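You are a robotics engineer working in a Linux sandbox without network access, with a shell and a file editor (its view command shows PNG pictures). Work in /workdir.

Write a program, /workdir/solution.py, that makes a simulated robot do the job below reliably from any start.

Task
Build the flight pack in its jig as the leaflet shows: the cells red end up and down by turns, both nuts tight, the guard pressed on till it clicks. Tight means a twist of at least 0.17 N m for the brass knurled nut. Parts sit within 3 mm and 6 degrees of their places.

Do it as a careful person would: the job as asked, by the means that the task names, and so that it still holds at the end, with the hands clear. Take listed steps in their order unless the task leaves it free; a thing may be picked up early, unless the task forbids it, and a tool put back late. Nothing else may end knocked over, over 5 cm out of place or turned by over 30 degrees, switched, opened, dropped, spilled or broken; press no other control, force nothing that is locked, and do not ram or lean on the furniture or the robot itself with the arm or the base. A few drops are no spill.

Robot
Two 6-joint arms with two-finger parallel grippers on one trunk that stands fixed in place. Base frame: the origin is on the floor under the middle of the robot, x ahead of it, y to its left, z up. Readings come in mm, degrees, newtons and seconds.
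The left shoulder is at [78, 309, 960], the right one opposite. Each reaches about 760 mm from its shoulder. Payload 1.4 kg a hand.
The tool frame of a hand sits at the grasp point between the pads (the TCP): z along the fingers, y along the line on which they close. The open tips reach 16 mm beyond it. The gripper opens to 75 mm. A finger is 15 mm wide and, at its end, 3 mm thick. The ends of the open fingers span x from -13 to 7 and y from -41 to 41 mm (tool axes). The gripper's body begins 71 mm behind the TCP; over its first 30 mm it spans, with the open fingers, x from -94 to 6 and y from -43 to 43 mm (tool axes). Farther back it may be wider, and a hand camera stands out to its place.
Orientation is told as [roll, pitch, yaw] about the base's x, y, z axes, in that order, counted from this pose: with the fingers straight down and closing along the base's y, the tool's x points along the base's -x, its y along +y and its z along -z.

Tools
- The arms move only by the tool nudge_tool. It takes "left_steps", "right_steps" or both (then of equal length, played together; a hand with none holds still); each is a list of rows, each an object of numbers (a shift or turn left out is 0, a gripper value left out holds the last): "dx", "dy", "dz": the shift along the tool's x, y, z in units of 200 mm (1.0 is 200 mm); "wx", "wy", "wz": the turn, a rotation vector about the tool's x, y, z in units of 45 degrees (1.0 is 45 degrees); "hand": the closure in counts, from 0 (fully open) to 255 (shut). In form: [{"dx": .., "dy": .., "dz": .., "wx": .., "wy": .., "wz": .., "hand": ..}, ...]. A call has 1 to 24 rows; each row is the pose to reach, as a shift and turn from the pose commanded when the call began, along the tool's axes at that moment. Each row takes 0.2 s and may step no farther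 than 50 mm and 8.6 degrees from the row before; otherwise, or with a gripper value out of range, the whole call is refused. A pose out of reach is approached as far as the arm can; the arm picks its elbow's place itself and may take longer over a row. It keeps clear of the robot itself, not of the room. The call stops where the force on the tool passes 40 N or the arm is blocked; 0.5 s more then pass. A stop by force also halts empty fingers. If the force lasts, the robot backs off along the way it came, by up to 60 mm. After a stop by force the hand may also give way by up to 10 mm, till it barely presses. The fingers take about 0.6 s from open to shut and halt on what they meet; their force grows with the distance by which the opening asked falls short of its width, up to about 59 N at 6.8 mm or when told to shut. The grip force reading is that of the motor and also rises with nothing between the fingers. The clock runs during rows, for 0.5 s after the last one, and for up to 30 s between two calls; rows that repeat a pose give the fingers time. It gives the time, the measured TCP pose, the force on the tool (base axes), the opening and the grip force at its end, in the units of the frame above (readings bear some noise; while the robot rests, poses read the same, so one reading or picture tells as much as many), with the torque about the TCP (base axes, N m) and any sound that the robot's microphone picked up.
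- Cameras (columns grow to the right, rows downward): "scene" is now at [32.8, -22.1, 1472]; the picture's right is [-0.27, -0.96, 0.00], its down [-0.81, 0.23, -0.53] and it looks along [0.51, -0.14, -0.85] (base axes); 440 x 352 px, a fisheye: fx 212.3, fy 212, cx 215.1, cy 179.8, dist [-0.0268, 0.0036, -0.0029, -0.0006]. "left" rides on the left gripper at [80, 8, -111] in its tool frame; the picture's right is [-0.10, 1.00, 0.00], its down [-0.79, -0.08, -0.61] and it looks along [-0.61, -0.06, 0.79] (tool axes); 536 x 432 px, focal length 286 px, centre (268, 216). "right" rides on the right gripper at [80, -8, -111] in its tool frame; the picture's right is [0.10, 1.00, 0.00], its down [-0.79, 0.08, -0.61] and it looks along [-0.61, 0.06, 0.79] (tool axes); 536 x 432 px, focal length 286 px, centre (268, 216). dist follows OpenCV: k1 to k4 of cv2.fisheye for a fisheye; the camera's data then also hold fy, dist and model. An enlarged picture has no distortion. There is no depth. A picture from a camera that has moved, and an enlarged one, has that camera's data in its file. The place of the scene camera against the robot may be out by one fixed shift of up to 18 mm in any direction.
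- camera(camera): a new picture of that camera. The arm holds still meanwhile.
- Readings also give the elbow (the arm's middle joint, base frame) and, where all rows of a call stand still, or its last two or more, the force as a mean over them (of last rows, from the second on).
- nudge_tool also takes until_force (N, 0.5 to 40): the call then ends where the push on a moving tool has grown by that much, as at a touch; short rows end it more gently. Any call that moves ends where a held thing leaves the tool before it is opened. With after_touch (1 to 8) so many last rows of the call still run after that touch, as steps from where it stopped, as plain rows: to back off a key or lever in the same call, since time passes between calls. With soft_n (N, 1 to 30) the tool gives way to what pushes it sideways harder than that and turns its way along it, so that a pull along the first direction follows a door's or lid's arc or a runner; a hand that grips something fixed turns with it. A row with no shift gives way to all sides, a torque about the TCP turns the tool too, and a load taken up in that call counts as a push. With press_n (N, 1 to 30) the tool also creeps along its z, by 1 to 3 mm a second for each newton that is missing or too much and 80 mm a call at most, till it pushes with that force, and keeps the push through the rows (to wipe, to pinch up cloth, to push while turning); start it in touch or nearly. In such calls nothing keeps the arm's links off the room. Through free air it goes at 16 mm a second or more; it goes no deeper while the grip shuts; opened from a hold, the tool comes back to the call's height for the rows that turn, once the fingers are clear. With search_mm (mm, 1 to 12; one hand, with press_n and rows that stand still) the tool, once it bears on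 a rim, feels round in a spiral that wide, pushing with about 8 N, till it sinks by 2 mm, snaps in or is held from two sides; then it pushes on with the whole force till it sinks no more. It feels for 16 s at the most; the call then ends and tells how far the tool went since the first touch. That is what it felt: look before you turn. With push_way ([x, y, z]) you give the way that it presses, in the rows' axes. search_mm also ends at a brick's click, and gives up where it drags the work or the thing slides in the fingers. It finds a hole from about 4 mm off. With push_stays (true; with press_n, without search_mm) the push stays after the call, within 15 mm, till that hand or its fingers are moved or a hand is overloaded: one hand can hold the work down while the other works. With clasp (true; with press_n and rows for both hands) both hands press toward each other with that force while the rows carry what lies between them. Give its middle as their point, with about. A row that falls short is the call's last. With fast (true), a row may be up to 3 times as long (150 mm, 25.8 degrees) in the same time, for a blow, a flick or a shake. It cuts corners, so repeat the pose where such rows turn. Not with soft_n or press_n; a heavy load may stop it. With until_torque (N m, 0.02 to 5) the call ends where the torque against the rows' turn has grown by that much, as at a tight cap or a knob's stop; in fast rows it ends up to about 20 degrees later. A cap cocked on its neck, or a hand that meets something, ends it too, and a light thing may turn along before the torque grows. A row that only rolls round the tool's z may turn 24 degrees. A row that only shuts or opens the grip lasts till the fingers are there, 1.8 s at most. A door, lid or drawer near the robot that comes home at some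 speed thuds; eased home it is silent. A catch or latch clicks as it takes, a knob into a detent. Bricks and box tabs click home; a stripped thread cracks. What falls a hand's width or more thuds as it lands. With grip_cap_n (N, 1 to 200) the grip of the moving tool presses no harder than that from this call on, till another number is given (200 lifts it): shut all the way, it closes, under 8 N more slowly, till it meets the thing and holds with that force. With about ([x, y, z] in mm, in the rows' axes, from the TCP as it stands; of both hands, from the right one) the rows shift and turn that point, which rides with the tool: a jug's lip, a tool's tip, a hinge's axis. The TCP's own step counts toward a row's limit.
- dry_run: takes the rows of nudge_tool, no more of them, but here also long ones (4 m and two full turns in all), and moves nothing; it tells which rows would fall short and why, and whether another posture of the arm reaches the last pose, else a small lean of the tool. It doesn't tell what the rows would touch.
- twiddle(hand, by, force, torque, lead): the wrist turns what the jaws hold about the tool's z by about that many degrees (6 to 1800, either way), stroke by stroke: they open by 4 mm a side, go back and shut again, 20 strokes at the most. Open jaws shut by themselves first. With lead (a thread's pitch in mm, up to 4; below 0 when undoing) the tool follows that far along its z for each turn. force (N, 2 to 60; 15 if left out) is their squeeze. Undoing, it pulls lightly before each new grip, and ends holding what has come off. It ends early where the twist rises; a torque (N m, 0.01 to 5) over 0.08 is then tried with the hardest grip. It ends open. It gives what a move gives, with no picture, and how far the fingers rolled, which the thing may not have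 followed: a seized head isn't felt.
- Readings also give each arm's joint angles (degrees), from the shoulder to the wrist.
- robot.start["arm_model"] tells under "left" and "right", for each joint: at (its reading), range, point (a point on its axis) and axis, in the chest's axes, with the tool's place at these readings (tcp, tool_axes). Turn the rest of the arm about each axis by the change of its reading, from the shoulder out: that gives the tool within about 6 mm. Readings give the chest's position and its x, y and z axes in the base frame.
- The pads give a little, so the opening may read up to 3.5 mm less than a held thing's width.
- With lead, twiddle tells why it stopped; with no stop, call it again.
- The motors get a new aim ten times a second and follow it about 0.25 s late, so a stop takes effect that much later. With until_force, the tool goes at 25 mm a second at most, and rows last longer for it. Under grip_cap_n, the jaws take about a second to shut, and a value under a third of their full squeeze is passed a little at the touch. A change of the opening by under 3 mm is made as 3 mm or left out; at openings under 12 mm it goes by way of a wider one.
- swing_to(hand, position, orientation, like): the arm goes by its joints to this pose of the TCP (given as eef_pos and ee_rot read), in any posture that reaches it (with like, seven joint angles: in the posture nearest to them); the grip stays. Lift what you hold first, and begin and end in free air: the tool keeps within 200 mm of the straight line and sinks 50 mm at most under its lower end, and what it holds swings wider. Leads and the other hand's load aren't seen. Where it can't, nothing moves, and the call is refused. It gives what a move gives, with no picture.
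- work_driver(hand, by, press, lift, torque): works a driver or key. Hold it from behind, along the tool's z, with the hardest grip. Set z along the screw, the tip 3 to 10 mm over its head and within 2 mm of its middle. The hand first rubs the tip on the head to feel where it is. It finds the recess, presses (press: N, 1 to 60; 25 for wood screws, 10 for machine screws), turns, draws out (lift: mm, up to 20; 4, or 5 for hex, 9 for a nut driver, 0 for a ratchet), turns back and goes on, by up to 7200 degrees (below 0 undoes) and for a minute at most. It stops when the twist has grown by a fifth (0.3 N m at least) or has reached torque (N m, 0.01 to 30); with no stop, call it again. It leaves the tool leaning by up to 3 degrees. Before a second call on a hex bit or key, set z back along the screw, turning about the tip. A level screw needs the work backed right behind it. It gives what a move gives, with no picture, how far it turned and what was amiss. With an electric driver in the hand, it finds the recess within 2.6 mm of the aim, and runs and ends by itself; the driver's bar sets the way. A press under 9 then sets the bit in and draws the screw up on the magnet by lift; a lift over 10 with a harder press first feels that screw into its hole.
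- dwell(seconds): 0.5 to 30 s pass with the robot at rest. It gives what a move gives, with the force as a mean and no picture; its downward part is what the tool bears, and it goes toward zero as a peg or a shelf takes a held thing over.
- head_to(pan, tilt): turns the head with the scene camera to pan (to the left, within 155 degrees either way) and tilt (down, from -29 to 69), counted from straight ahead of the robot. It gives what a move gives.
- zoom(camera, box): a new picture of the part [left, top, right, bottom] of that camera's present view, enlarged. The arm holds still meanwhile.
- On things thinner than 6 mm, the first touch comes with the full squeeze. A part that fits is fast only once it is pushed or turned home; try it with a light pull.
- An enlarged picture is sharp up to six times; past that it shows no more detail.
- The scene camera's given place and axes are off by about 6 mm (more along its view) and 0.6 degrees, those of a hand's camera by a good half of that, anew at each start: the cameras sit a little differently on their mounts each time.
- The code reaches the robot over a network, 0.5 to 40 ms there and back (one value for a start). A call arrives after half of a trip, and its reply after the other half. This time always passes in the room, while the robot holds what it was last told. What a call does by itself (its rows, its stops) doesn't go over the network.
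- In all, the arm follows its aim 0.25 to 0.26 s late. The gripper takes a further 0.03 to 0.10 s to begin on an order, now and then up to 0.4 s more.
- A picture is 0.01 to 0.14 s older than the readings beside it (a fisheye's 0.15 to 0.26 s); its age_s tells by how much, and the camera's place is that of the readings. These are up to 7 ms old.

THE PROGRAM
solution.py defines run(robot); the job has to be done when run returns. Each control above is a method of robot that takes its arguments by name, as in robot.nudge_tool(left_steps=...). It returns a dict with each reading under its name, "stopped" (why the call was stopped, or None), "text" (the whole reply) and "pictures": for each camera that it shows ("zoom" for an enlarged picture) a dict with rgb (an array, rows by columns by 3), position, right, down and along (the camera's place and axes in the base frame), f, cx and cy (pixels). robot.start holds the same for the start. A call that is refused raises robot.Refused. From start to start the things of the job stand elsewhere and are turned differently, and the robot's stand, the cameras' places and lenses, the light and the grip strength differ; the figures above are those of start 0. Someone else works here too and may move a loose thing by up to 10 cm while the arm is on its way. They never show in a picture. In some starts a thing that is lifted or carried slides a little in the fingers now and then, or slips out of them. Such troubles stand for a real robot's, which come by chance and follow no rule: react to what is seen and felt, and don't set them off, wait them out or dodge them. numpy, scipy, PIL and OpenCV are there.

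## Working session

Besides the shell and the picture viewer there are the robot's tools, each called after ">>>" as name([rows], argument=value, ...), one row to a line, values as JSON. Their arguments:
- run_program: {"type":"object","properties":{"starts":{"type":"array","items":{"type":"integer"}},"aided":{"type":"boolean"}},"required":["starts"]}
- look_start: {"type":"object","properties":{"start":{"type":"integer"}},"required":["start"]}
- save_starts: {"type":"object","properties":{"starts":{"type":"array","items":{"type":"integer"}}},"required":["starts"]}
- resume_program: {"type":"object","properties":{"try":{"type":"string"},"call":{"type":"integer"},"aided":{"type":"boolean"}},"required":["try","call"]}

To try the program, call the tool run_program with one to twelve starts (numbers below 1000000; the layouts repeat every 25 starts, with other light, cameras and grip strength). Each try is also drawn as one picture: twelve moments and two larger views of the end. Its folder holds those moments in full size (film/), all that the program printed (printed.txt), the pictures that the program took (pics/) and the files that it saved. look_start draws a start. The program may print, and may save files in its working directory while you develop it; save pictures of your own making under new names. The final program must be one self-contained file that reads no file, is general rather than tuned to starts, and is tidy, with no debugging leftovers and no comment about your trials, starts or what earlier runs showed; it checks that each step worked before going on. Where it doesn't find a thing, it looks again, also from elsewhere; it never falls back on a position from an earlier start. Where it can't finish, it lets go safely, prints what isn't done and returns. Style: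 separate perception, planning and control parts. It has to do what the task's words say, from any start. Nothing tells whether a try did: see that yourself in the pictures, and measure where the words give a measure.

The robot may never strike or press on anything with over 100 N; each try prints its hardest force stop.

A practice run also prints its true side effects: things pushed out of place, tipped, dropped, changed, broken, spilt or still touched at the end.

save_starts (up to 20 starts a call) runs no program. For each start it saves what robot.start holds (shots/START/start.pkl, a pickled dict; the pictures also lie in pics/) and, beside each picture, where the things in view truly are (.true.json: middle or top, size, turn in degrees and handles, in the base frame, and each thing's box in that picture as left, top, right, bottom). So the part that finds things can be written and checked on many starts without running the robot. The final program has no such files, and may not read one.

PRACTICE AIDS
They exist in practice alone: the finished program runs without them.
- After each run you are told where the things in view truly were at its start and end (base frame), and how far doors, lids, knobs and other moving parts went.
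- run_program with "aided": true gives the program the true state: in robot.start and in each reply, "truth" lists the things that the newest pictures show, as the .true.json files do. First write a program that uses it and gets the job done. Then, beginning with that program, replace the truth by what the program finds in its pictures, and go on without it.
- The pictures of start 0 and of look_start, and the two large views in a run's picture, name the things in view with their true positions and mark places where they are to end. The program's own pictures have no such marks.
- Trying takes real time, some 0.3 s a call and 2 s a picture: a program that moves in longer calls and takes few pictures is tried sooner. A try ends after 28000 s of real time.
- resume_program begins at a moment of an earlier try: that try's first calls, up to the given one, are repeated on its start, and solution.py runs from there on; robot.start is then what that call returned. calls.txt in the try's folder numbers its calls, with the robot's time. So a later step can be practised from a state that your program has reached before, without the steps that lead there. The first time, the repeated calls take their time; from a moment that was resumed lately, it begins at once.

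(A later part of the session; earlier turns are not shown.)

```bash
cd /workdir; cat src/i_plan.py
```

```text
TIP = np.array([0.0, 0.0, 10.0])
TIP_CORNERS = np.array([[6.2, 0, 16], [-5.8, 0, 16], [-26.5, 0, -12.8]])
FULL_OPENING = 75.0
LEAST_ROOM = 5 * DEG
LEAST_GAP = 1.2
LIFT = 30.0
REGRASP_COST = 3.0


class Surroundings:
    """Tells how far the gripper and what it holds stay from the things on the table and from the room."""

    FAR = 40.0
    FINGERS = FINGER_HULLS[1]
    FINGER_CORNERS = np.vstack([hull.corners for hull in FINGERS])
    PALM_CORNERS = np.vstack([hull.corners for hull in PALM_HULLS])

    def __init__(self, scene, without=(), extra=()):
        bodies = [body for body in [*scene.bodies, scene.leaflet, *extra] if body not in without]
        self.points = np.vstack([apply(body.world, body.shape.skin) for body in bodies]).astype(np.float32)
        self.walls = np.array([-inverse(wall)[0] for wall in scene.walls])

    def near(self, frame, low, high):
        local = (self.points - frame[:3, 3].astype(np.float32)) @ frame[:3, :3].astype(np.float32)
        return local[((local > low - self.FAR) & (local < high + self.FAR)).all(1)]

    def from_walls(self, points):
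        return (points @ self.walls[:, :3].T + self.walls[:, 3]).min()

    def from_hulls(self, hulls, points):
        return min((points @ hull.planes[:, :3].T + hull.planes[:, 3]).max(1).min(initial=self.FAR) for hull in hulls)

    def gripper(self, tool, opening):
        """The bulky parts behind the fingers are given a wider berth."""
        local = self.near(tool, np.array([-100, -66, -200]), np.array([100, 66, 16]))
        folded = np.c_[local[:, 0], np.abs(local[:, 1]) - opening / 2, local[:, 2]]
        fingers = self.FINGER_CORNERS + (0, opening / 2, 0)
        bulk = apply(tool, np.vstack([self.PALM_CORNERS, fingers[16:], fingers[16:] * (1, -1, 1)]))
        tips = apply(tool, np.vstack([fingers[:8], fingers[:8] * (1, -1, 1)]))
        bulk_gap = min(self.from_hulls(PALM_HULLS, local), bulk[:, 2].min() - TABLE_Z, self.from_walls(bulk))
        return min(self.from_hulls(self.FINGERS, folded), self.from_walls(tips), bulk_gap - 4)

    def part(self, shape, place):
        local = self.near(place, shape.low, shape.high)
        gap = self.FAR
        for p in shape.solids:
            out = np.abs(local - (p.x, p.y, (p.z0 + p.z1) / 2)) - (p.hx, p.hy, (p.z1 - p.z0) / 2)
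            if p.round:
                out = np.c_[np.hypot(local[:, 0] - p.x, local[:, 1] - p.y) - p.r, out[:, 2]]
            gap = (np.linalg.norm(np.maximum(out, 0), axis=1) + np.minimum(out.max(1), 0)).min(initial=gap)
        return min(gap, self.from_walls(apply(place, shape.corners)))

    def travel(self, tool, opening, held):
        """Clearance in free flight, where the table counts as well."""
        gap = min(self.gripper(tool, opening), lowest_corner(tool, TIP_CORNERS) - TABLE_Z)
        if held is not None:
            place = tool @ held.local
            gap = min(gap, self.part(held.shape, place), apply(place, held.shape.corners)[:, 2].min() - TABLE_Z)
        return gap


def lowest_corner(poses, corners):
    return poses[..., 2, 3] + (poses[..., 2, :3] @ corners.T).min(-1)


class Grasps:
    """The ways to hold a kind of part: tool poses in its frame, its width between the fingers, and a cost."""

    def __init__(self, spots, turns, leans=range(-50, 51, 5), backs=(0,)):
        """Spots give where the fingertips go and what that costs; turns give the closing way and the width."""
        rows = []
        for (*point, cost), (turn, width), lean, back in itertools.product(spots, turns.items(), leans, backs):
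            axes = rot(UP * turn * DEG) @ rot((0, lean * DEG, 0)) @ FINGERS_DOWN
            rows.append((pose(point - axes @ (TIP + UP * back), axes), width, cost + 0.2 * back))
        self.holds, self.widths, self.costs = map(np.array, zip(*rows))


def bar_spots(heights):
    return [(x, 0, z, (x / 45) ** 2 + cost) for x in (-72, *range(-60, 61, 15), 72) for z, cost in heights.items()]


ANY_LEAN = range(-180, 180, 5)
FLAT_BAR_GRASPS = Grasps(bar_spots({7.8: 0, 9.6: 0.3, 11.5: 1.5}), {0: 27, 180: 27})
GRASPS = dict(
    shell=Grasps(bar_spots({18.5: 0, 21: 0.3})[2:-2], {0: 27, 180: 27}), spacer=FLAT_BAR_GRASPS, cover=FLAT_BAR_GRASPS,
    board=Grasps([(CONNECTOR_X, 0, 9.8, 0), (CONNECTOR_X, 0, 11.8, 0.3)], {0: 13.2, 90: 21, 180: 13.2, 270: 21}),
    cell=Grasps([(0, 0, 53, 0), (0, 0, 12, 0)], {0: 18}, ANY_LEAN, (0, 2.5)),
    nut=Grasps([(0, 0, 9.5, 0), (0, 0, 11, 0.2)], {0: 22.6}, ANY_LEAN),
    guard=Grasps([(0, 0, 9, 0), (0, 0, 11, 0.2)], {0: 13.2, 90: 20.8, 180: 13.2, 270: 20.8}, ANY_LEAN))


def spins(name):
    count = SYMMETRY[name] or 36
    return np.array([flat_pose(0, 0, 0, 2 * np.pi * k / count) for k in range(count)])


def reach_costs(arm, tools, rise):
    """Infinite where the arm cannot hold the tool so; low for an upright hand and joints far from their ends."""
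    costs = np.full(tools.shape[:-2], np.inf)
    sound = (tools[..., 2, 2] < -0.4) & (np.abs(tools[..., 2, 1]) < 0.2)
    sound[sound] = ((lowest_corner(tools[sound], TIP_CORNERS) > TABLE_Z + 0.9)
                    & (lowest_corner(tools[sound], Surroundings.PALM_CORNERS) > TABLE_Z + 5))
    tools = tools[sound]
    lean = np.arccos(np.minimum(-tools[:, 2, 2], 1)) / (42 * DEG)
    tools[:, :3, 3] -= arm.errors.base_shift
    room = arm.kin.solve(tools)[1]
    tools[:, 2, 3] += rise
    room = np.minimum(room, arm.kin.solve(tools)[1])
    cost = 3 * np.maximum(0, 1 - room / (20 * DEG)) ** 2 + lean ** 4 + 0.5 * lean ** 2
    costs[sound] = np.where(room > LEAST_ROOM, cost, np.inf)
    return costs


class Stop:
    """A place where a part is taken or left, how far the hand must rise over it, and how much its costs weigh."""

    def __init__(self, name, place, rise, around, weight=1.0):
        self.name, self.place, self.rise, self.around, self.weight = name, place, rise, around, weight
        self.gaps, self.reach = {}, {}

    def tools(self, picks=slice(None)):
        return (self.place @ spins(self.name))[None] @ GRASPS[self.name].holds[picks, None]

    def reach_costs(self, arm):
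        if arm not in self.reach:
            self.reach[arm] = self.weight * reach_costs(arm, self.tools(), self.rise)
        return self.reach[arm]

    def clearance(self, grasp, spin):
        """The gripper's clearance on the way down, and the opening that gives the most of it."""
        if (grasp, spin) not in self.gaps:
            tool, width = self.tools([grasp])[0, spin], GRASPS[self.name].widths[grasp]
            options = []
            for play in (9.0, 6.0, 3.5):
                gap = play
                for height in np.linspace(0, self.rise, 4):
                    gap = min(gap, self.around.gripper(shifted(tool, UP * height), width + 2 * play))
                    if gap < LEAST_GAP:
                        break
                options.append((gap, width + 2 * play))
                if gap >= 0.7 * play or gap < -7:
                    break
            self.gaps[grasp, spin] = max(options)
        return self.gaps[grasp, spin]

    def best_spin(self, arm, grasp):
        """The cheapest of the part's like-looking turns for a grasp: cost, tool pose and opening."""
        best, costs = (np.inf, None, None), self.reach_costs(arm)[grasp]
        for spin in np.argsort(costs):
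            if costs[spin] >= best[0]:
                break
            gap, opening = self.clearance(grasp, spin)
            cost = costs[spin] + self.weight * 2.5 * max(0, 1 - gap / 6) ** 2
            if gap >= LEAST_GAP and cost < best[0]:
                best = (cost, self.tools([grasp])[0, spin], opening)
        return best

    def least_costs(self, arms):
        """For each arm and grasp, the cost as far as reach alone tells."""
        return np.array([self.reach_costs(arm).min(1) for arm in arms])

    def full_costs(self, arms):
        return np.array([[self.best_spin(arm, k)[0] for k in range(len(GRASPS[self.name].holds))] for arm in arms])


class Transfer:
    """One arm takes a part with one grasp and leaves it elsewhere."""

    def __init__(self, arm, grasp, cost, source, target):
        self.arm, self.grasp, self.cost, self.source, self.target = arm, grasp, cost, source, target
        self.hold, self.width = GRASPS[target.name].holds[grasp], GRASPS[target.name].widths[grasp]
        _, self.take_tool, self.take_opening = source.best_spin(arm, grasp)
        _, self.leave_tool, self.leave_opening = target.best_spin(arm, grasp)


def plan_transfer(arms, source, target, extra=0.0, limit=np.inf):
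    """The cheapest way to move a part between two stops with one grasp, or None; extra costs go by arm and grasp."""
    own = GRASPS[source.name].costs + np.array([[0.25 * arm.parked] for arm in arms]) + extra
    bounds = own + source.least_costs(arms) + target.least_costs(arms)
    best = None
    for side, grasp in zip(*np.unravel_index(np.argsort(bounds, axis=None), bounds.shape)):
        if bounds[side, grasp] >= limit:
            break
        cost = own[side, grasp] + source.best_spin(arms[side], grasp)[0]
        if cost < limit:
            cost += target.best_spin(arms[side], grasp)[0]
        if cost < limit:
            best, limit = Transfer(arms[side], grasp, cost, source, target), cost
    return best


def table_stops(scene, part, count, random):
    """Free places on the table where a part could be put down, with room for the fingers round it."""
    around, jig = Surroundings(scene, [part]), scene.named('jig')[0].world
    rests, stops = RESTS[part.name], []
    for _ in range(40 * count):
        x, y, yaw = random.uniform((scene.front, -520, 0), (620, 520, 2 * np.pi))
        place = flat_pose(x, y, TABLE_Z, yaw) @ resting(part.name, rests[len(stops) % len(rests)])
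        corners = apply(place, part.shape.corners)
        off_jig = (np.abs(apply(inverse(jig), corners)[:, :2]) - (130, 60)).max(1).min() > 0
        if corners[:, 0].min() > scene.front + 20 and off_jig and around.part(part.shape, place) > 20:
            stops.append(Stop(part.name, place, LIFT, around))
            if len(stops) == count:
                break
    return stops


def plan_by_way_of(arms, source, stops, goal, extra=0.0, limit=np.inf):
    """The first transfer of the cheapest way to a goal with one to three stops on the table, or None."""
    own = GRASPS[source.name].costs + REGRASP_COST
    there = np.array([stop.least_costs(arms) for stop in stops], np.float32)
    holding = goal.full_costs(arms)
    for _ in range(3):
        onward = (there + own + holding).min((1, 2))
        holding = np.minimum(holding, (there + onward[:, None, None]).min(0))
    onward = np.minimum(onward, 50)
    bounds = (there + source.full_costs(arms) + extra).min((1, 2)) + onward
    best = None
    for k in np.argsort(bounds)[:30]:
        if bounds[k] >= limit:
            break
        plan = plan_transfer(arms, source, stops[k], extra, limit - onward[k])
        check = plan and plan_transfer(arms, stops[k], goal)
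        if plan:
            plan.cost += check.cost + REGRASP_COST if check else onward[k] + 1
            if plan.cost < limit:
                best, limit = plan, plan.cost
    return best


class Stroke:
    """The turn that an arm gives a nut on its post with one grip, clockwise from above."""

    OPENING = 36.0
    STEP = 5 * DEG
    HOLDS = Grasps([(0, 0, 12, 0)], {0: 23}, range(-55, 56, 5)).holds

    def __init__(self, arm, hold, start, span):
        self.arm, self.hold, self.start, self.span = arm, hold, start, span

    def tool(self, nut, share, lift=0.0):
        return flat_pose(*(nut.world[:3, 3] + UP * lift), self.start - share * self.span) @ self.hold


def plan_stroke(arms, places, around):
    """The longest stroke, with the hand not leaning more than need be, for a nut between two places."""
    best, best_worth = None, -np.inf
    yaws = np.arange(0, 2 * np.pi - 0.01, Stroke.STEP)
    turns = np.array([flat_pose(*places[0], yaw) for yaw in yaws])
    for hold in Stroke.HOLDS:
        tools = turns @ hold
        clear = np.array([around.gripper(tool, Stroke.OPENING) > 2.5 for tool in tools])
        for arm in arms:
            usable = np.tile(clear & (reach_costs(arm, tools, places[1][2] - places[0][2]) < 5), 2)
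            run = 0
            for k, fits in enumerate(usable):
                run = min(run + 1, 37) if fits else 0
                worth = (run - 1) * Stroke.STEP - 1.5 * np.arccos(-hold[2, 2]) - 0.2 * arm.parked
                if run > 5 and worth > best_worth:
                    best, best_worth = Stroke(arm, hold, k * Stroke.STEP, (run - 1) * Stroke.STEP), worth
    return best


def raised_posture(kin, q, level, tuck, held):
    """The posture with the elbow bent further and the shoulder tipped back till hand and part are above a level."""
    for lift in np.arange(0, 50, 2) * DEG:
        out = q + np.array([0, -lift - tuck / 2, tuck, lift - tuck / 2, 0, 0])
        out = np.clip(out, kin.limits[:, 0] + LEAST_ROOM, kin.limits[:, 1] - LEAST_ROOM)
        tool = kin.forward(out)
        lowest = lowest_corner(tool, TIP_CORNERS)
        if held is not None:
            lowest = min(lowest, apply(tool @ held.local, held.shape.corners)[:, 2].min())
        if lowest >= TABLE_Z + level:
            break
    return out


def leg_clearance(arm, around, a, b, wanted):
    """How much the clearance along a straight leg in joint space falls short of what is wanted at each end."""
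    count = int(np.abs((b - a) * (500, 500, 450, 300, 260, 130)).sum() / 14) + 2
    shortfall = 0.0
    start, end = arm.error_at(a), arm.error_at(b)
    for share in np.linspace(0, 1, count):
        tool = displaced(arm.kin.forward(a + (b - a) * share), start + (end - start) * share)
        need = min(wanted[0] + 4 * count * share, wanted[1] + 4 * count * (1 - share), TRAVEL_GAP)
        shortfall = max(shortfall, need - around.travel(tool, arm.opening, arm.held))
        if shortfall > 12:
            break
    return shortfall


TRAVEL_GAP = 20.0


def plan_route(arm, around, goal):
    """Postures that take the arm to a goal posture clear of everything, as low and direct as may be."""
    ends = [arm.q, goal]
    gaps = [min(around.travel(arm.true_tool(q), arm.opening, arm.held) - 3, TRAVEL_GAP) for q in ends]
    if leg_clearance(arm, around, *ends, gaps) <= 0:
        return [goal]
    routes = []
    for level, tucks in itertools.product((45, 75, 105, 130, 160, 200), ((0, 0), (20, 0), (0, 20), (30, 30))):
        vias = [raised_posture(arm.kin, q, level, tuck * DEG, arm.held) for q, tuck in zip(ends, tucks)]
        shortfall = leg_clearance(arm, around, *vias, (TRAVEL_GAP, TRAVEL_GAP))
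        if shortfall <= 12:
            shortfall = max(shortfall, *(leg_clearance(arm, around, q, via, (gap, TRAVEL_GAP))
                                         for q, via, gap in zip(ends, vias, gaps)))
        if shortfall <= 0:
            return [*vias, goal]
        routes.append((shortfall, [*vias, goal]))
    shortfall, route = min(routes, key=lambda item: item[0])
    if shortfall > 12:
        raise Trouble('no clear way for the arm')
    return route
```

```bash
cd /workdir; cat src/k_arm.py
```

```text
# ======================================================================================
# Control
# ======================================================================================

def closure(opening):
    return int(np.clip(round(255 * (1 - opening / FULL_OPENING)), 0, 255))


class ArmErrors:
    """Learns from the pictures how the tool's true pose differs from the one that the motors tell.

    It is a Gaussian process over postures: a misplaced base, joint offsets that vary smoothly, and a local rest.
    """

    BASE = spread((12, 12, 4), (0.3, 0.3, 0.7)) ** 2
    JOINT_OFFSET = (np.array([0.6, 0.8, 0.8, 1.8, 1.8, 1.8]) * DEG) ** 2
    JOINT_CHANGE = (np.array([0.15, 0.3, 0.3, 0.5, 0.5, 0.5]) * DEG) ** 2
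    LOCAL = spread(0.7, 0.25) ** 2
    PIVOT = np.array([500.0, 0.0, TABLE_Z])

    def __init__(self, kin):
        self.kin, self.samples = kin, []
        self.base_shift = np.zeros(3)

    def features(self, q):
        lever = skew(self.kin.forward(q)[:3, 3] - self.PIVOT)
        return np.block([[np.eye(3), -lever], [np.zeros((3, 3)), np.eye(3)]]), self.kin.jacobian(q)

    def kernel(self, a, b):
        (qa, na, base_a, joints_a), (qb, nb, base_b, joints_b) = a, b
        apart = ((qa[:, None] - qb) ** 2).sum(-1)
        joints = self.JOINT_OFFSET + self.JOINT_CHANGE * np.exp(-apart / (2 * 0.7 ** 2))[..., None]
        local = np.exp(-np.sqrt(apart) / 0.3 - np.abs(na[:, None] - nb) / 6)
        out = (np.einsum('aik,k,bjk->aibj', base_a, self.BASE, base_b, optimize=True)
               + np.einsum('aik,abk,bjk->aibj', joints_a, joints, joints_b, optimize=True)
               + np.einsum('ab,ij->aibj', local, np.diag(self.LOCAL)))
        return out.reshape(6 * len(qa), -1)

    def add(self, q, error, covariance):
        number = self.samples[-1][1] + 1 if self.samples else 0
        self.samples.append((q, number, *self.features(q), error, covariance))
        if len(self.samples) > 45:
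            postures = np.array([sample[0] for sample in self.samples])
            nearest = [np.linalg.norm(postures[k + 1:] - postures[k], axis=1).min() for k in range(len(postures) - 6)]
            del self.samples[int(np.argmin(nearest))]
        *self.inputs, errors, noises = map(np.array, zip(*self.samples))
        self.precision = np.linalg.inv(self.kernel(self.inputs, self.inputs) + block_diag(*noises))
        self.weights = self.precision @ errors.ravel()
        self.base_shift = (self.BASE * (self.inputs[2].reshape(-1, 6).T @ self.weights))[:3]

    def predict(self, q):
        """The expected error at a posture, and its covariance."""
        number = self.samples[-1][1] + 0.3 if self.samples else 0
        here = [np.array([item]) for item in (q, number, *self.features(q))]
        own = self.kernel(here, here)
        if not self.samples:
            return np.zeros(6), own
        link = self.kernel(here, self.inputs)
        return link @ self.weights, own - link @ self.precision @ link.T


class Arm:
    """One arm with its gripper and camera. It moves by joint angles and allows for the joints' friction."""

    FRICTION = np.array([0.38, 1.4, 0.55, 0.52, 0.55, 0.6]) * DEG
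    SCATTER = np.array([0.08, 0.25, 0.15, 0.1, 0.1, 0.2]) * DEG
    STIFFNESS = np.array([80, 80, 80, 10, 10, 10]) * 1000.0
    SHOULDER = np.eye(6)[1]
    ROW_SPAN = np.array([3.6, 3.6, 4.5, 6.0, 6.0, 7.0]) * DEG

    def __init__(self, robot, side):
        self.robot, self.side = robot, side
        self.kin = Kinematics(robot.start, side)
        self.errors = ArmErrors(self.kin)
        self.tool = Frame(np.eye(4))
        self.jaws = {sign: Frame(np.eye(4), self.tool) for sign in (-1, 1)}
        self.fingers = [Body('finger', hull, np.eye(4), self.jaws[sign])
                        for sign in (-1, 1) for hull in FINGER_HULLS[sign]]
        self.bodies = self.fingers + [Body('palm', hull, np.eye(4), self.tool) for hull in PALM_HULLS]
        self.held, self.parked = None, False
        self.lags = np.array([-self.FRICTION, self.FRICTION])
        self.take_readings(robot.start)
        self.command = self.read
        self.camera = Frame(inverse(self.read) @ camera_pose(robot.start['pictures'][side]), self.tool)
        sign = 1 if side == 'left' else -1
        self.park_posture = self.kin.exact(pose((200, 480 * sign, 980), rot(UP * sign * 45 * DEG) @ FINGERS_DOWN))

    def reading(self, name):
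        return self.reply[f'{self.side}_{name}']

    def take_readings(self, reply):
        self.reply = reply
        axes = Rotation.from_euler('xyz', self.reading('ee_rot'), degrees=True).as_matrix() @ FINGERS_DOWN
        angles = np.array(self.reading('joint angles'))[MOVING_JOINTS] * DEG
        self.q = self.kin.fused(angles, pose(self.reading('eef_pos'), axes))
        self.read = self.kin.forward(self.q)
        self.opening = self.reading('width')
        self.tool.local = displaced(self.read, self.error_at(self.q))
        for sign, jaw in self.jaws.items():
            jaw.local = pose((0, sign * self.opening / 2, 0))

    def error_at(self, q):
        return self.errors.predict(q)[0]

    def true_tool(self, q):
        return displaced(self.kin.forward(q), self.error_at(q))

    def posture_for(self, tool):
        """The joint readings at which the tool truly has that pose."""
        q = self.q if np.abs(self.kin.solve(tool)[0] - self.q).max() < 0.2 else self.kin.solve(tool)[0]
        for _ in range(3):
            q = self.kin.exact(displaced(tool, -self.error_at(q)))
        return q

    def send(self, postures, opening=None, **options):
        """Commands these joint angles, one row each."""
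        aims = [self.kin.forward(q) for q in postures]
        poses = []
        for before, after in zip([self.command] + aims, aims):
            twist = twist_between(before, after)
            count = int(max(np.linalg.norm(twist[:3]) / 48, np.linalg.norm(twist[3:]) / (8.2 * DEG))) + 1
            poses += [blend(before, after, (k + 1) / count) for k in range(count)]
        for first in range(0, len(poses), 24):
            rows = []
            for aim in poses[first:first + 24]:
                values = twist_between(self.command, aim) / np.repeat([200, 45 * DEG], 3)
                rows.append(dict(zip(('dx', 'dy', 'dz', 'wx', 'wy', 'wz'), map(float, values))))
                if opening is not None:
                    rows[-1]['hand'] = closure(opening)
            self.parked = False
            self.take_readings(self.robot.nudge_tool(**{f'{self.side}_steps': rows}, **options))
            self.command = aim
            if self.reply['stopped']:
                self.command = self.read
                raise Trouble(self.reply['stopped'])

    def lead(self, way):
        """How far commands must lie from the readings for joints that move down (-1), rest (0) or move up (1)."""
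        return self.lags.mean(0) + way * (self.lags[1] - self.lags[0]) / 2

    def finish(self, commands, goal, way, opening=None, free=True, **options):
        """Sends commands that end at a goal and then rest there; in free air it learns what each joint trails.

        The robot ignores very small steps, so the last rows waver within the friction of the shoulder.
        """
        before, aim, rest = self.q, goal + self.lead(way), goal + self.lead(0)
        waver = self.SHOULDER * 0.5 * DEG
        ramp = [aim - way * waver * 2, aim - way * waver] if way[1] else [aim + waver, aim - waver]
        self.send([*commands, *ramp, aim, *[aim] * int(2 * abs(way[1])), rest + waver, rest], opening, **options)
        if free and not self.reply['stopped']:
            gain = np.where(np.abs(self.q - before) < 0.07 * DEG, 0.8, 0.5)
            change = np.clip((goal - self.q) * gain, -0.3 * self.FRICTION, 0.3 * self.FRICTION)
            self.lags += change * [way < 0, way > 0]
            self.lags = np.clip(self.lags, np.outer([-1.9, 0.3], self.FRICTION), np.outer([-0.3, 1.9], self.FRICTION))

    def follow(self, postures, opening=None, rest=True, **options):
        """Goes along the postures, leading each joint by what it trails in its direction of travel."""
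        commands, way = [], np.zeros(6)
        path = np.array([self.q, *postures])
        for k, q in enumerate(postures):
            ahead = path[min(k + 2, len(postures))] - path[k]
            way = np.where(np.abs(ahead) > 0.1 * DEG, np.sign(ahead), way)
            commands.append(q + self.lead(way))
        if rest:
            self.finish(commands, postures[-1], way, opening, **options)
        else:
            self.send(commands + commands[-1:], opening)

    def relax(self):
        self.send([self.q + self.lead(0) + self.SHOULDER * waver * DEG for waver in (0.5, 0)])

    def trim(self, change, **options):
        """Turns some joints by a little and leaves the others at rest."""
        self.finish([], self.q + change, np.sign(change), **options)

    def push(self, point, force, rows=5):
        """Commands the joints so far past their places that they push a point straight down with that force."""
        lever = point - self.tool.world[:3, 3]
        wrench = np.r_[-UP, np.cross(lever, -UP)] * force
        goal = self.q + (self.kin.jacobian(self.q).T @ wrench) / self.STIFFNESS
        start = self.kin.exact(self.command)
        self.send([start + (goal - start) * min(1, (k + 1) / rows) for k in range(rows + 2)])

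    def best_trim(self, miss, slopes):
        """The change of few joints that is likely to leave the least of a miss; each one that moves adds scatter."""
        options = []
        for moving in map(np.array, box_points(*[(False, True)] * 6)[1:]):
            j = slopes[:, moving]
            step = -np.linalg.solve(j.T @ j + np.eye(moving.sum()) / (3 * DEG) ** 2, j.T @ miss)
            change = np.zeros(6)
            change[moving] = step
            left = ((miss + j @ step) ** 2).sum() + ((j * self.SCATTER[moving]) ** 2).sum()
            options.append((left + (step ** 2).sum() / (3 * DEG) ** 2, change))
        return min(options, key=lambda option: option[0])[1]

    def slopes(self, measure):
        """A measure of the tool's true pose, and how it changes with each joint."""
        tool = self.tool.world
        value = measure(tool)
        moves = self.kin.jacobian(self.q).T * 1e-4
        return value, np.array([(measure(displaced(tool, move)) - value) / 1e-4 for move in moves]).T

    def travel(self, route, opening=None):
        """Goes through the postures of a route with a soft start and end."""
        corners = np.array([self.q, *route])
        marks = np.r_[0, np.cumsum(np.abs(np.diff(corners, axis=0) / self.ROW_SPAN).max(1) + 1e-6)]
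        count = int(marks[-1]) + 4
        speed = np.minimum(1, np.minimum(np.arange(1, count + 1), np.arange(count, 0, -1)) / 4)
        along = np.cumsum(speed) / speed.sum() * marks[-1]
        return self.follow(list(np.array([np.interp(along, marks, column) for column in corners.T]).T), opening)

    def line(self, tool, step=6.0):
        """Postures along the straight way to a true tool pose."""
        goal = self.kin.forward(self.posture_for(tool))
        twist = twist_between(self.read, goal)
        count = int(max(np.linalg.norm(twist[:3]) / step, np.linalg.norm(twist[3:]) / (step * 0.5 * DEG))) + 1
        return [self.kin.exact(blend(self.read, goal, (k + 1) / count)) for k in range(count)]

    def grip(self, opening, force=200):
        rows = [{'hand': closure(opening)}]
        self.take_readings(self.robot.nudge_tool(**{f'{self.side}_steps': rows}, grip_cap_n=force))

    def wide_view(self):
        self.lens = self.robot.camera(camera=self.side)['pictures'][self.side]
        return View(self.lens, self.camera)

    def close_view(self, wide, points):
        """An enlarged picture of these points, or None where it would add little to the wide one."""
        box = zoom_box(wide.project(points), wide.size, wide.size[0] / 4)
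        if box[2] - box[0] < 0.7 * wide.size[0]:
            view = View(self.robot.zoom(camera=self.side, box=box)['pictures']['zoom'], self.camera)
            return view

    def tool_spread(self):
        """How well the tool's pose is known, along its own axes."""
        axes = block_diag(*[self.read[:3, :3]] * 2)
        return np.sqrt(np.diag(axes.T @ self.errors.predict(self.q)[1] @ axes))

    def learn(self, covariance):
        """Takes the tool frame's present pose as measured."""
        axes = block_diag(*[self.tool.local[:3, :3]] * 2)
        noise = axes @ covariance @ axes.T + np.diag(spread(0.15, 0.06) ** 2)
        self.errors.add(self.q, displacement(self.read, self.tool.local), noise)
```

```bash
cd /workdir; cat src/l_hands.py src/m_job.py
```

```text
IN_HAND = spread((2.5, 1.0, 2.5), (1.5, 4, 1.5))


class Seat(Frame):
    """Where a part belongs on its base, how far above that it first meets the base, and the play that it has there."""

    def __init__(self, part, base, place, entry, play):
        super().__init__(inverse(base.world) @ place, base)
        self.part, self.entry, self.play = part, entry, play
        self.foot = UP * (0 if place[2, 2] > 0 else part.shape.high[2])
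        self.half = part.shape.high[:2]
        turning = self.half[0] / play if SYMMETRY[part.name] else 0
        self.weights = np.array([1 / play, 1 / play, 0, 1 / (2.5 * DEG), max(self.half[0] / 3, 1 / (2.5 * DEG)), turning])

    def miss(self, place):
        """Shift and turn of the part from its seat, along the base's axes."""
        goal, axes = self.world, self.parent.world[:3, :3]
        return np.r_[(apply(place, self.foot) - apply(goal, self.foot)) @ axes,
                     rotvec(place[:3, :3] @ goal[:3, :3].T) @ axes]

    @property
    def height(self):
        return self.miss(self.part.world)[2]

    @property
    def focus(self):
        corners = self.part.shape.corners * (1, 1, 0) + self.foot
        return np.vstack([apply(self.world, corners * (1.2, 1.5, 1)) + UP * (self.entry + z) for z in (-10, 25)])

    def tool_at(self, height):
        return shifted(self.world, UP * height) @ inverse(self.part.local)

    def landing(self, arm):
        """The weighted miss with which the part would come down if the shoulder alone turned, and its slopes."""
        miss, slopes = arm.slopes(lambda tool: self.miss(tool @ self.part.local))
        miss[2] -= self.entry
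        arc = slopes[:, 1] / slopes[2, 1]
        return self.weights * (miss - arc * miss[2]), self.weights[:, None] * (slopes - np.outer(arc, slopes[2]))


class Hands:
    """Looks and moves that the assembly steps are made of."""

    def __init__(self, robot, scene):
        self.robot, self.scene = robot, scene
        self.arms = [Arm(robot, side) for side in ('left', 'right')]

    def park(self, arm):
        if not arm.parked:
            self.fly(arm, arm.park_posture)
            arm.parked = True

    def fly(self, arm, posture, opening=None):
        for other in self.arms:
            if other is not arm:
                self.park(other)
        around = Surroundings(self.scene, without=[arm.held])
        arm.travel(plan_route(arm, around, posture), opening)

    def calibrate(self, arm):
        """Finds the hand camera's place from the fingers, and the hand's place from the things on the table."""
        jig = self.scene.named('jig')[0].centre
        way = unit((jig - arm.kin.base) * (1, 1, 0))
        axes = rot(UP * np.arctan2(way[1], way[0])) @ rot((0, -10 * DEG, 0)) @ FINGERS_DOWN
        spot = arm.kin.base * (1, 1, 0) + way * 390 + UP * (TABLE_Z + 190)
        self.fly(arm, arm.kin.exact(pose(spot, axes)), FULL_OPENING)
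        wide = arm.wide_view()
        tips = apply(arm.tool.world, box_points((-20, 8), (-50, 50), (-15, 18)))
        views = [view for view in (wide, arm.close_view(wide, tips)) if view]
        ends = [body for body in arm.fingers if body.shape.high[2] > -20]
        Fit(views, ends, arm.bodies, {arm.camera: spread((2.5, 2.5, 5), 0.3)}).refine(16, 10, 5, 3, 2)
        things = self.scene.bodies
        fit = Fit([wide], things, things + arm.bodies, {arm.tool: arm.tool_spread()})
        fit.coarse(60).refine(16, 10, 6, 3, 2)
        arm.learn(fit.covariance(arm.tool))

    def observe(self, arm, focus, loose, head=False):
        """Fits the hand and the loose bodies to new pictures of the focus points; nearby things serve as marks."""
        middle = focus.mean(0)
        marks = [body for body in self.scene.bodies
                 if body not in loose and np.linalg.norm(body.outline - middle, axis=1).min() < 170]
        targets, bodies = [*loose, *marks], self.scene.bodies + arm.bodies
        doubt = arm.tool_spread() * 1.5
        free = {arm.tool: doubt, **{body: spread((0.6, 0.6, 0.05), (0.05, 0.05, 0.2)) for body in marks}, **loose}
        wide = arm.wide_view()
        views = [wide] + ([self.scene.view(focus)] if head else [])
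        fit = Fit(views, targets, bodies, free)
        fit.refine(12, 7, 3)
        close = arm.close_view(wide, focus)
        if close:
            views.append(close)
        fit.refine(5, 3, 2)
        arm.learn(fit.covariance(arm.tool))
        return fit

    def steer(self, arm, tool, tolerance=1.5, tries=4, step=6.0):
        """Brings the tool to a true pose, as near as the readings can tell."""
        if np.linalg.norm(arm.tool.world[:3, 3] - tool[:3, 3]) > 4:
            arm.follow(arm.line(tool, step))
        weights = 1 / spread(tolerance, tolerance * 1.2)
        for _ in range(tries):
            miss, slopes = arm.slopes(lambda at: weights * displacement(tool, at))
            if np.linalg.norm(miss) < 1:
                break
            arm.trim(arm.best_trim(miss, slopes))

    def align(self, arm, seat, hover=6.5, tolerance=0.55, tries=10):
        """Looks and trims the joints till the part would land in its seat."""
        for count in range(tries):
            self.observe(arm, seat.focus, {seat.part: spread(1, 1)}, head=True)
            miss, slopes = seat.landing(arm)
            height, rise = arm.slopes(lambda tool: seat.miss(tool @ seat.part.local)[2:3] - seat.entry - hover)
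            if np.linalg.norm(miss) < tolerance * (1 + count / tries):
                return
            arm.trim(arm.best_trim(np.r_[miss, height / 7], np.vstack([slopes, rise / 7])))

    def swing(self, arm, seat, height):
        """Raises or lowers the part with the shoulder alone, so that friction keeps the other joints as they are."""
        miss, rise = arm.slopes(lambda tool: seat.miss(tool @ seat.part.local)[2:3] - height)
        change = -arm.SHOULDER * miss[0] / rise[0, 1]
        count = int(abs(miss[0]) / 2.5) + 1
        arm.send([arm.q + arm.lead(np.sign(change)) + change * min(1, k / count) for k in range(count + 3)])

    def lower(self, arm, seat, height, stage=14.0):
        """Takes the part straight down in short stages; tells whether it got there."""
        while seat.height > height + 4:
            start = seat.height
            aim = start - (start - height) / np.ceil((start - height) / stage)
            arm.follow(arm.line(seat.tool_at(aim), 5), rest=False)
            if seat.height > (start + aim) / 2 + 1:
                return False
        return True

    def engage(self, arm, seat):
        """Sets the part into the mouth of its seat."""
        for _ in range(6):
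            self.align(arm, seat)
            self.swing(arm, seat, seat.entry - 6)
            self.observe(arm, seat.focus, {seat.part: spread(1, 1)}, head=True)
            if seat.height < seat.entry - 2.5:
                return
            arm.follow(arm.line(seat.tool_at(seat.entry + 8)))
        raise Trouble(f'the {seat.part.name} does not enter its seat')

    def press_home(self, arm, seat):
        """Slides an engaged part down to its seat, rocking it where it catches."""
        for count in range(5):
            if self.lower(arm, seat, 0):
                arm.follow(arm.line(seat.tool_at(-3 - count), 3), rest=False)
                self.observe(arm, seat.focus, {seat.part: spread(1, 1)}, head=True)
                if seat.height < 1.0:
                    return
            self.rock(arm)
        raise Trouble(f'the {seat.part.name} does not go home')

    def rock(self, arm):
        """Circles with the wrist while the arm keeps pressing."""
        base = arm.kin.exact(arm.command)
        angles = np.arange(1, 13) * np.pi / 3
        circle = np.c_[np.zeros((12, 3)), np.cos(angles), np.sin(angles), np.sin(angles / 2)] * 1.8 * DEG
        arm.send([*(base + circle), base])

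    def release(self, arm, base, opening, rise):
        arm.relax()
        arm.grip(opening)
        arm.held.attach(base)
        arm.held = None
        arm.follow(arm.line(shifted(arm.tool.world, UP * rise)))

    def take(self, part, plan):
        """Picks a part up; gives the pose in which the plan leaves it."""
        arm, rise = plan.arm, plan.source.rise
        hold = inverse(part.world) @ plan.take_tool
        self.fly(arm, arm.posture_for(shifted(plan.take_tool, UP * rise)), plan.take_opening)
        self.observe(arm, part.outline, {part: spread((3, 3, 0.05), (0.05, 0.05, 2))})
        for height in (12, 0, 0):
            goal = shifted(part.world @ hold, UP * height)
            if np.linalg.norm(arm.tool.world[:3, 3] - goal[:3, 3]) > 1.8:
                self.steer(arm, goal)
                self.observe(arm, part.outline, {part: spread((1, 1, 0.05), (0.05, 0.05, 1))})
        arm.grip(0)
        if abs(arm.opening + 0.6 - plan.width) > 2.5:
            arm.grip(plan.take_opening)
            raise Trouble(f'the {part.name} was missed')
        part.attach(arm.tool)
        arm.held = part
        arm.follow(arm.line(shifted(arm.tool.world, UP * rise)))
        self.observe(arm, part.outline, {part: spread(2.5, 3)})
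        return plan.leave_tool @ inverse(hold)

    def bring(self, arm, seat, rise):
        """Carries the part to its seat and holds it just over it."""
        self.fly(arm, arm.posture_for(seat.tool_at(rise)))
        self.observe(arm, np.vstack([seat.focus, seat.part.outline]), {seat.part: spread(1.5, 2)}, head=True)
        if rise > seat.entry + 25:
            self.steer(arm, seat.tool_at(rise - 4), 2)
            if not self.lower(arm, seat, seat.entry + 16):
                raise Trouble(f'the {seat.part.name} is caught above its seat')
        arm.follow(arm.line(seat.tool_at(seat.entry + 7), 4))

    def reach_nut(self, stroke, seat):
        """Sets the open fingers round a nut on its post, at the start of a stroke."""
        arm, nut = stroke.arm, seat.part
        self.fly(arm, arm.posture_for(stroke.tool(nut, 0, 22)), stroke.OPENING)
        self.watch_nut(arm, seat)
        self.steer(arm, stroke.tool(nut, 0), 2.2)
        self.watch_nut(arm, seat)

    def watch_nut(self, arm, seat):
        return self.observe(arm, seat.focus, {seat.part: spread((0.1, 0.1, 0.5), 0.1)}, head=True)

    def wind(self, stroke, seat, force, watch):
        """Gives the nut one stroke with that squeeze, and comes back open; tells the twist felt at its end."""
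        arm, nut = stroke.arm, seat.part
        shares = np.linspace(0, 1, int(stroke.span / (8 * DEG)) + 2)
        self.steer(arm, stroke.tool(nut, 0), 2.2)
        arm.grip(0, force)
        if abs(arm.opening - 21) > 2:
            raise Trouble('the nut is not between the fingers')
        self.gripped = arm.opening
        arm.follow([arm.posture_for(stroke.tool(nut, share, -1.5)) for share in shares[1:]], rest=False)
        twist = arm.reading('ft_torque')[2]
        self.end_reply = arm.reply
        if watch:
            self.watch_nut(arm, seat)
        way_back = [(1, 5), *((share, 10) for share in shares[::-1]), (0, 6), (0, 3), (0, 0.5)]
        arm.follow([arm.q] * 3 + [arm.posture_for(stroke.tool(nut, *spot)) for spot in way_back], stroke.OPENING)
        return twist
class Job:
    """The steps of the leaflet."""

    def __init__(self, robot):
        self.robot = robot
        self.scene = Scene(robot)
        self.hands = Hands(robot, self.scene)
        self.done = []

    def prepare(self):
        for arm in self.hands.arms:
            arm.travel([arm.park_posture])
            arm.parked = True
        self.scene.aim_head()
        self.scene.survey()
        for arm in self.hands.arms:
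            self.hands.calibrate(arm)

    def plan(self, parts, goal, rise):
        best = None
        for part in parts:
            source = Stop(part.name, part.world, 30, Surroundings(self.scene), True)
            around = Surroundings(self.scene, [part], [Body(part.name, part.shape, goal)])
            plan = plan_transfer(self.hands.arms, source, Stop(part.name, goal, rise, around, False),
                                 best[1].cost if best else np.inf)
            best = (part, plan) if plan else best
        if best is None:
            raise Trouble(f'no way to move the {parts[0].name}')
        return best

    def fetch(self, parts, base, local, entry, play, rise):
        part, plan = self.plan(parts, base.world @ local, rise)
        seat = Seat(part, base, self.hands.take(part, plan), entry, play)
        self.hands.bring(plan.arm, seat, rise)
        return seat, plan

    def install(self, parts, base, local, entry, play, rise):
        seat, plan = self.fetch(parts, base, local, entry, play, rise)
        self.hands.engage(plan.arm, seat)
        self.hands.press_home(plan.arm, seat)
        self.hands.release(plan.arm, base, plan.leave_opening, 30)
        seat.part.local = seat.local
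        self.done.append(seat.part)
        return seat

    def loose(self, name):
        return [part for part in self.scene.named(name) if part not in self.done]

    def fit_shell(self):
        self.install(self.loose('shell'), self.scene.named('jig')[0], pose((0, 0, 6)), 9, 0.6, 28)

    def fit_cell(self, pocket):
        rest = (UPRIGHT, OVER)[pocket % 2]
        cells = [cell for cell in self.loose('cell') if (cell.world[2, 2] > 0) == (rest == UPRIGHT)]
        self.install(cells, self.done[0], pose((POCKETS[pocket], 0, 4)) @ resting('cell', rest), 19.9, 0.55, 76)

    def fit_plate(self, name, level):
        self.install(self.loose(name), self.done[0], pose((0, 0, level)), POST_TOP - level, 1.0, POST_TOP - level + 18)
```

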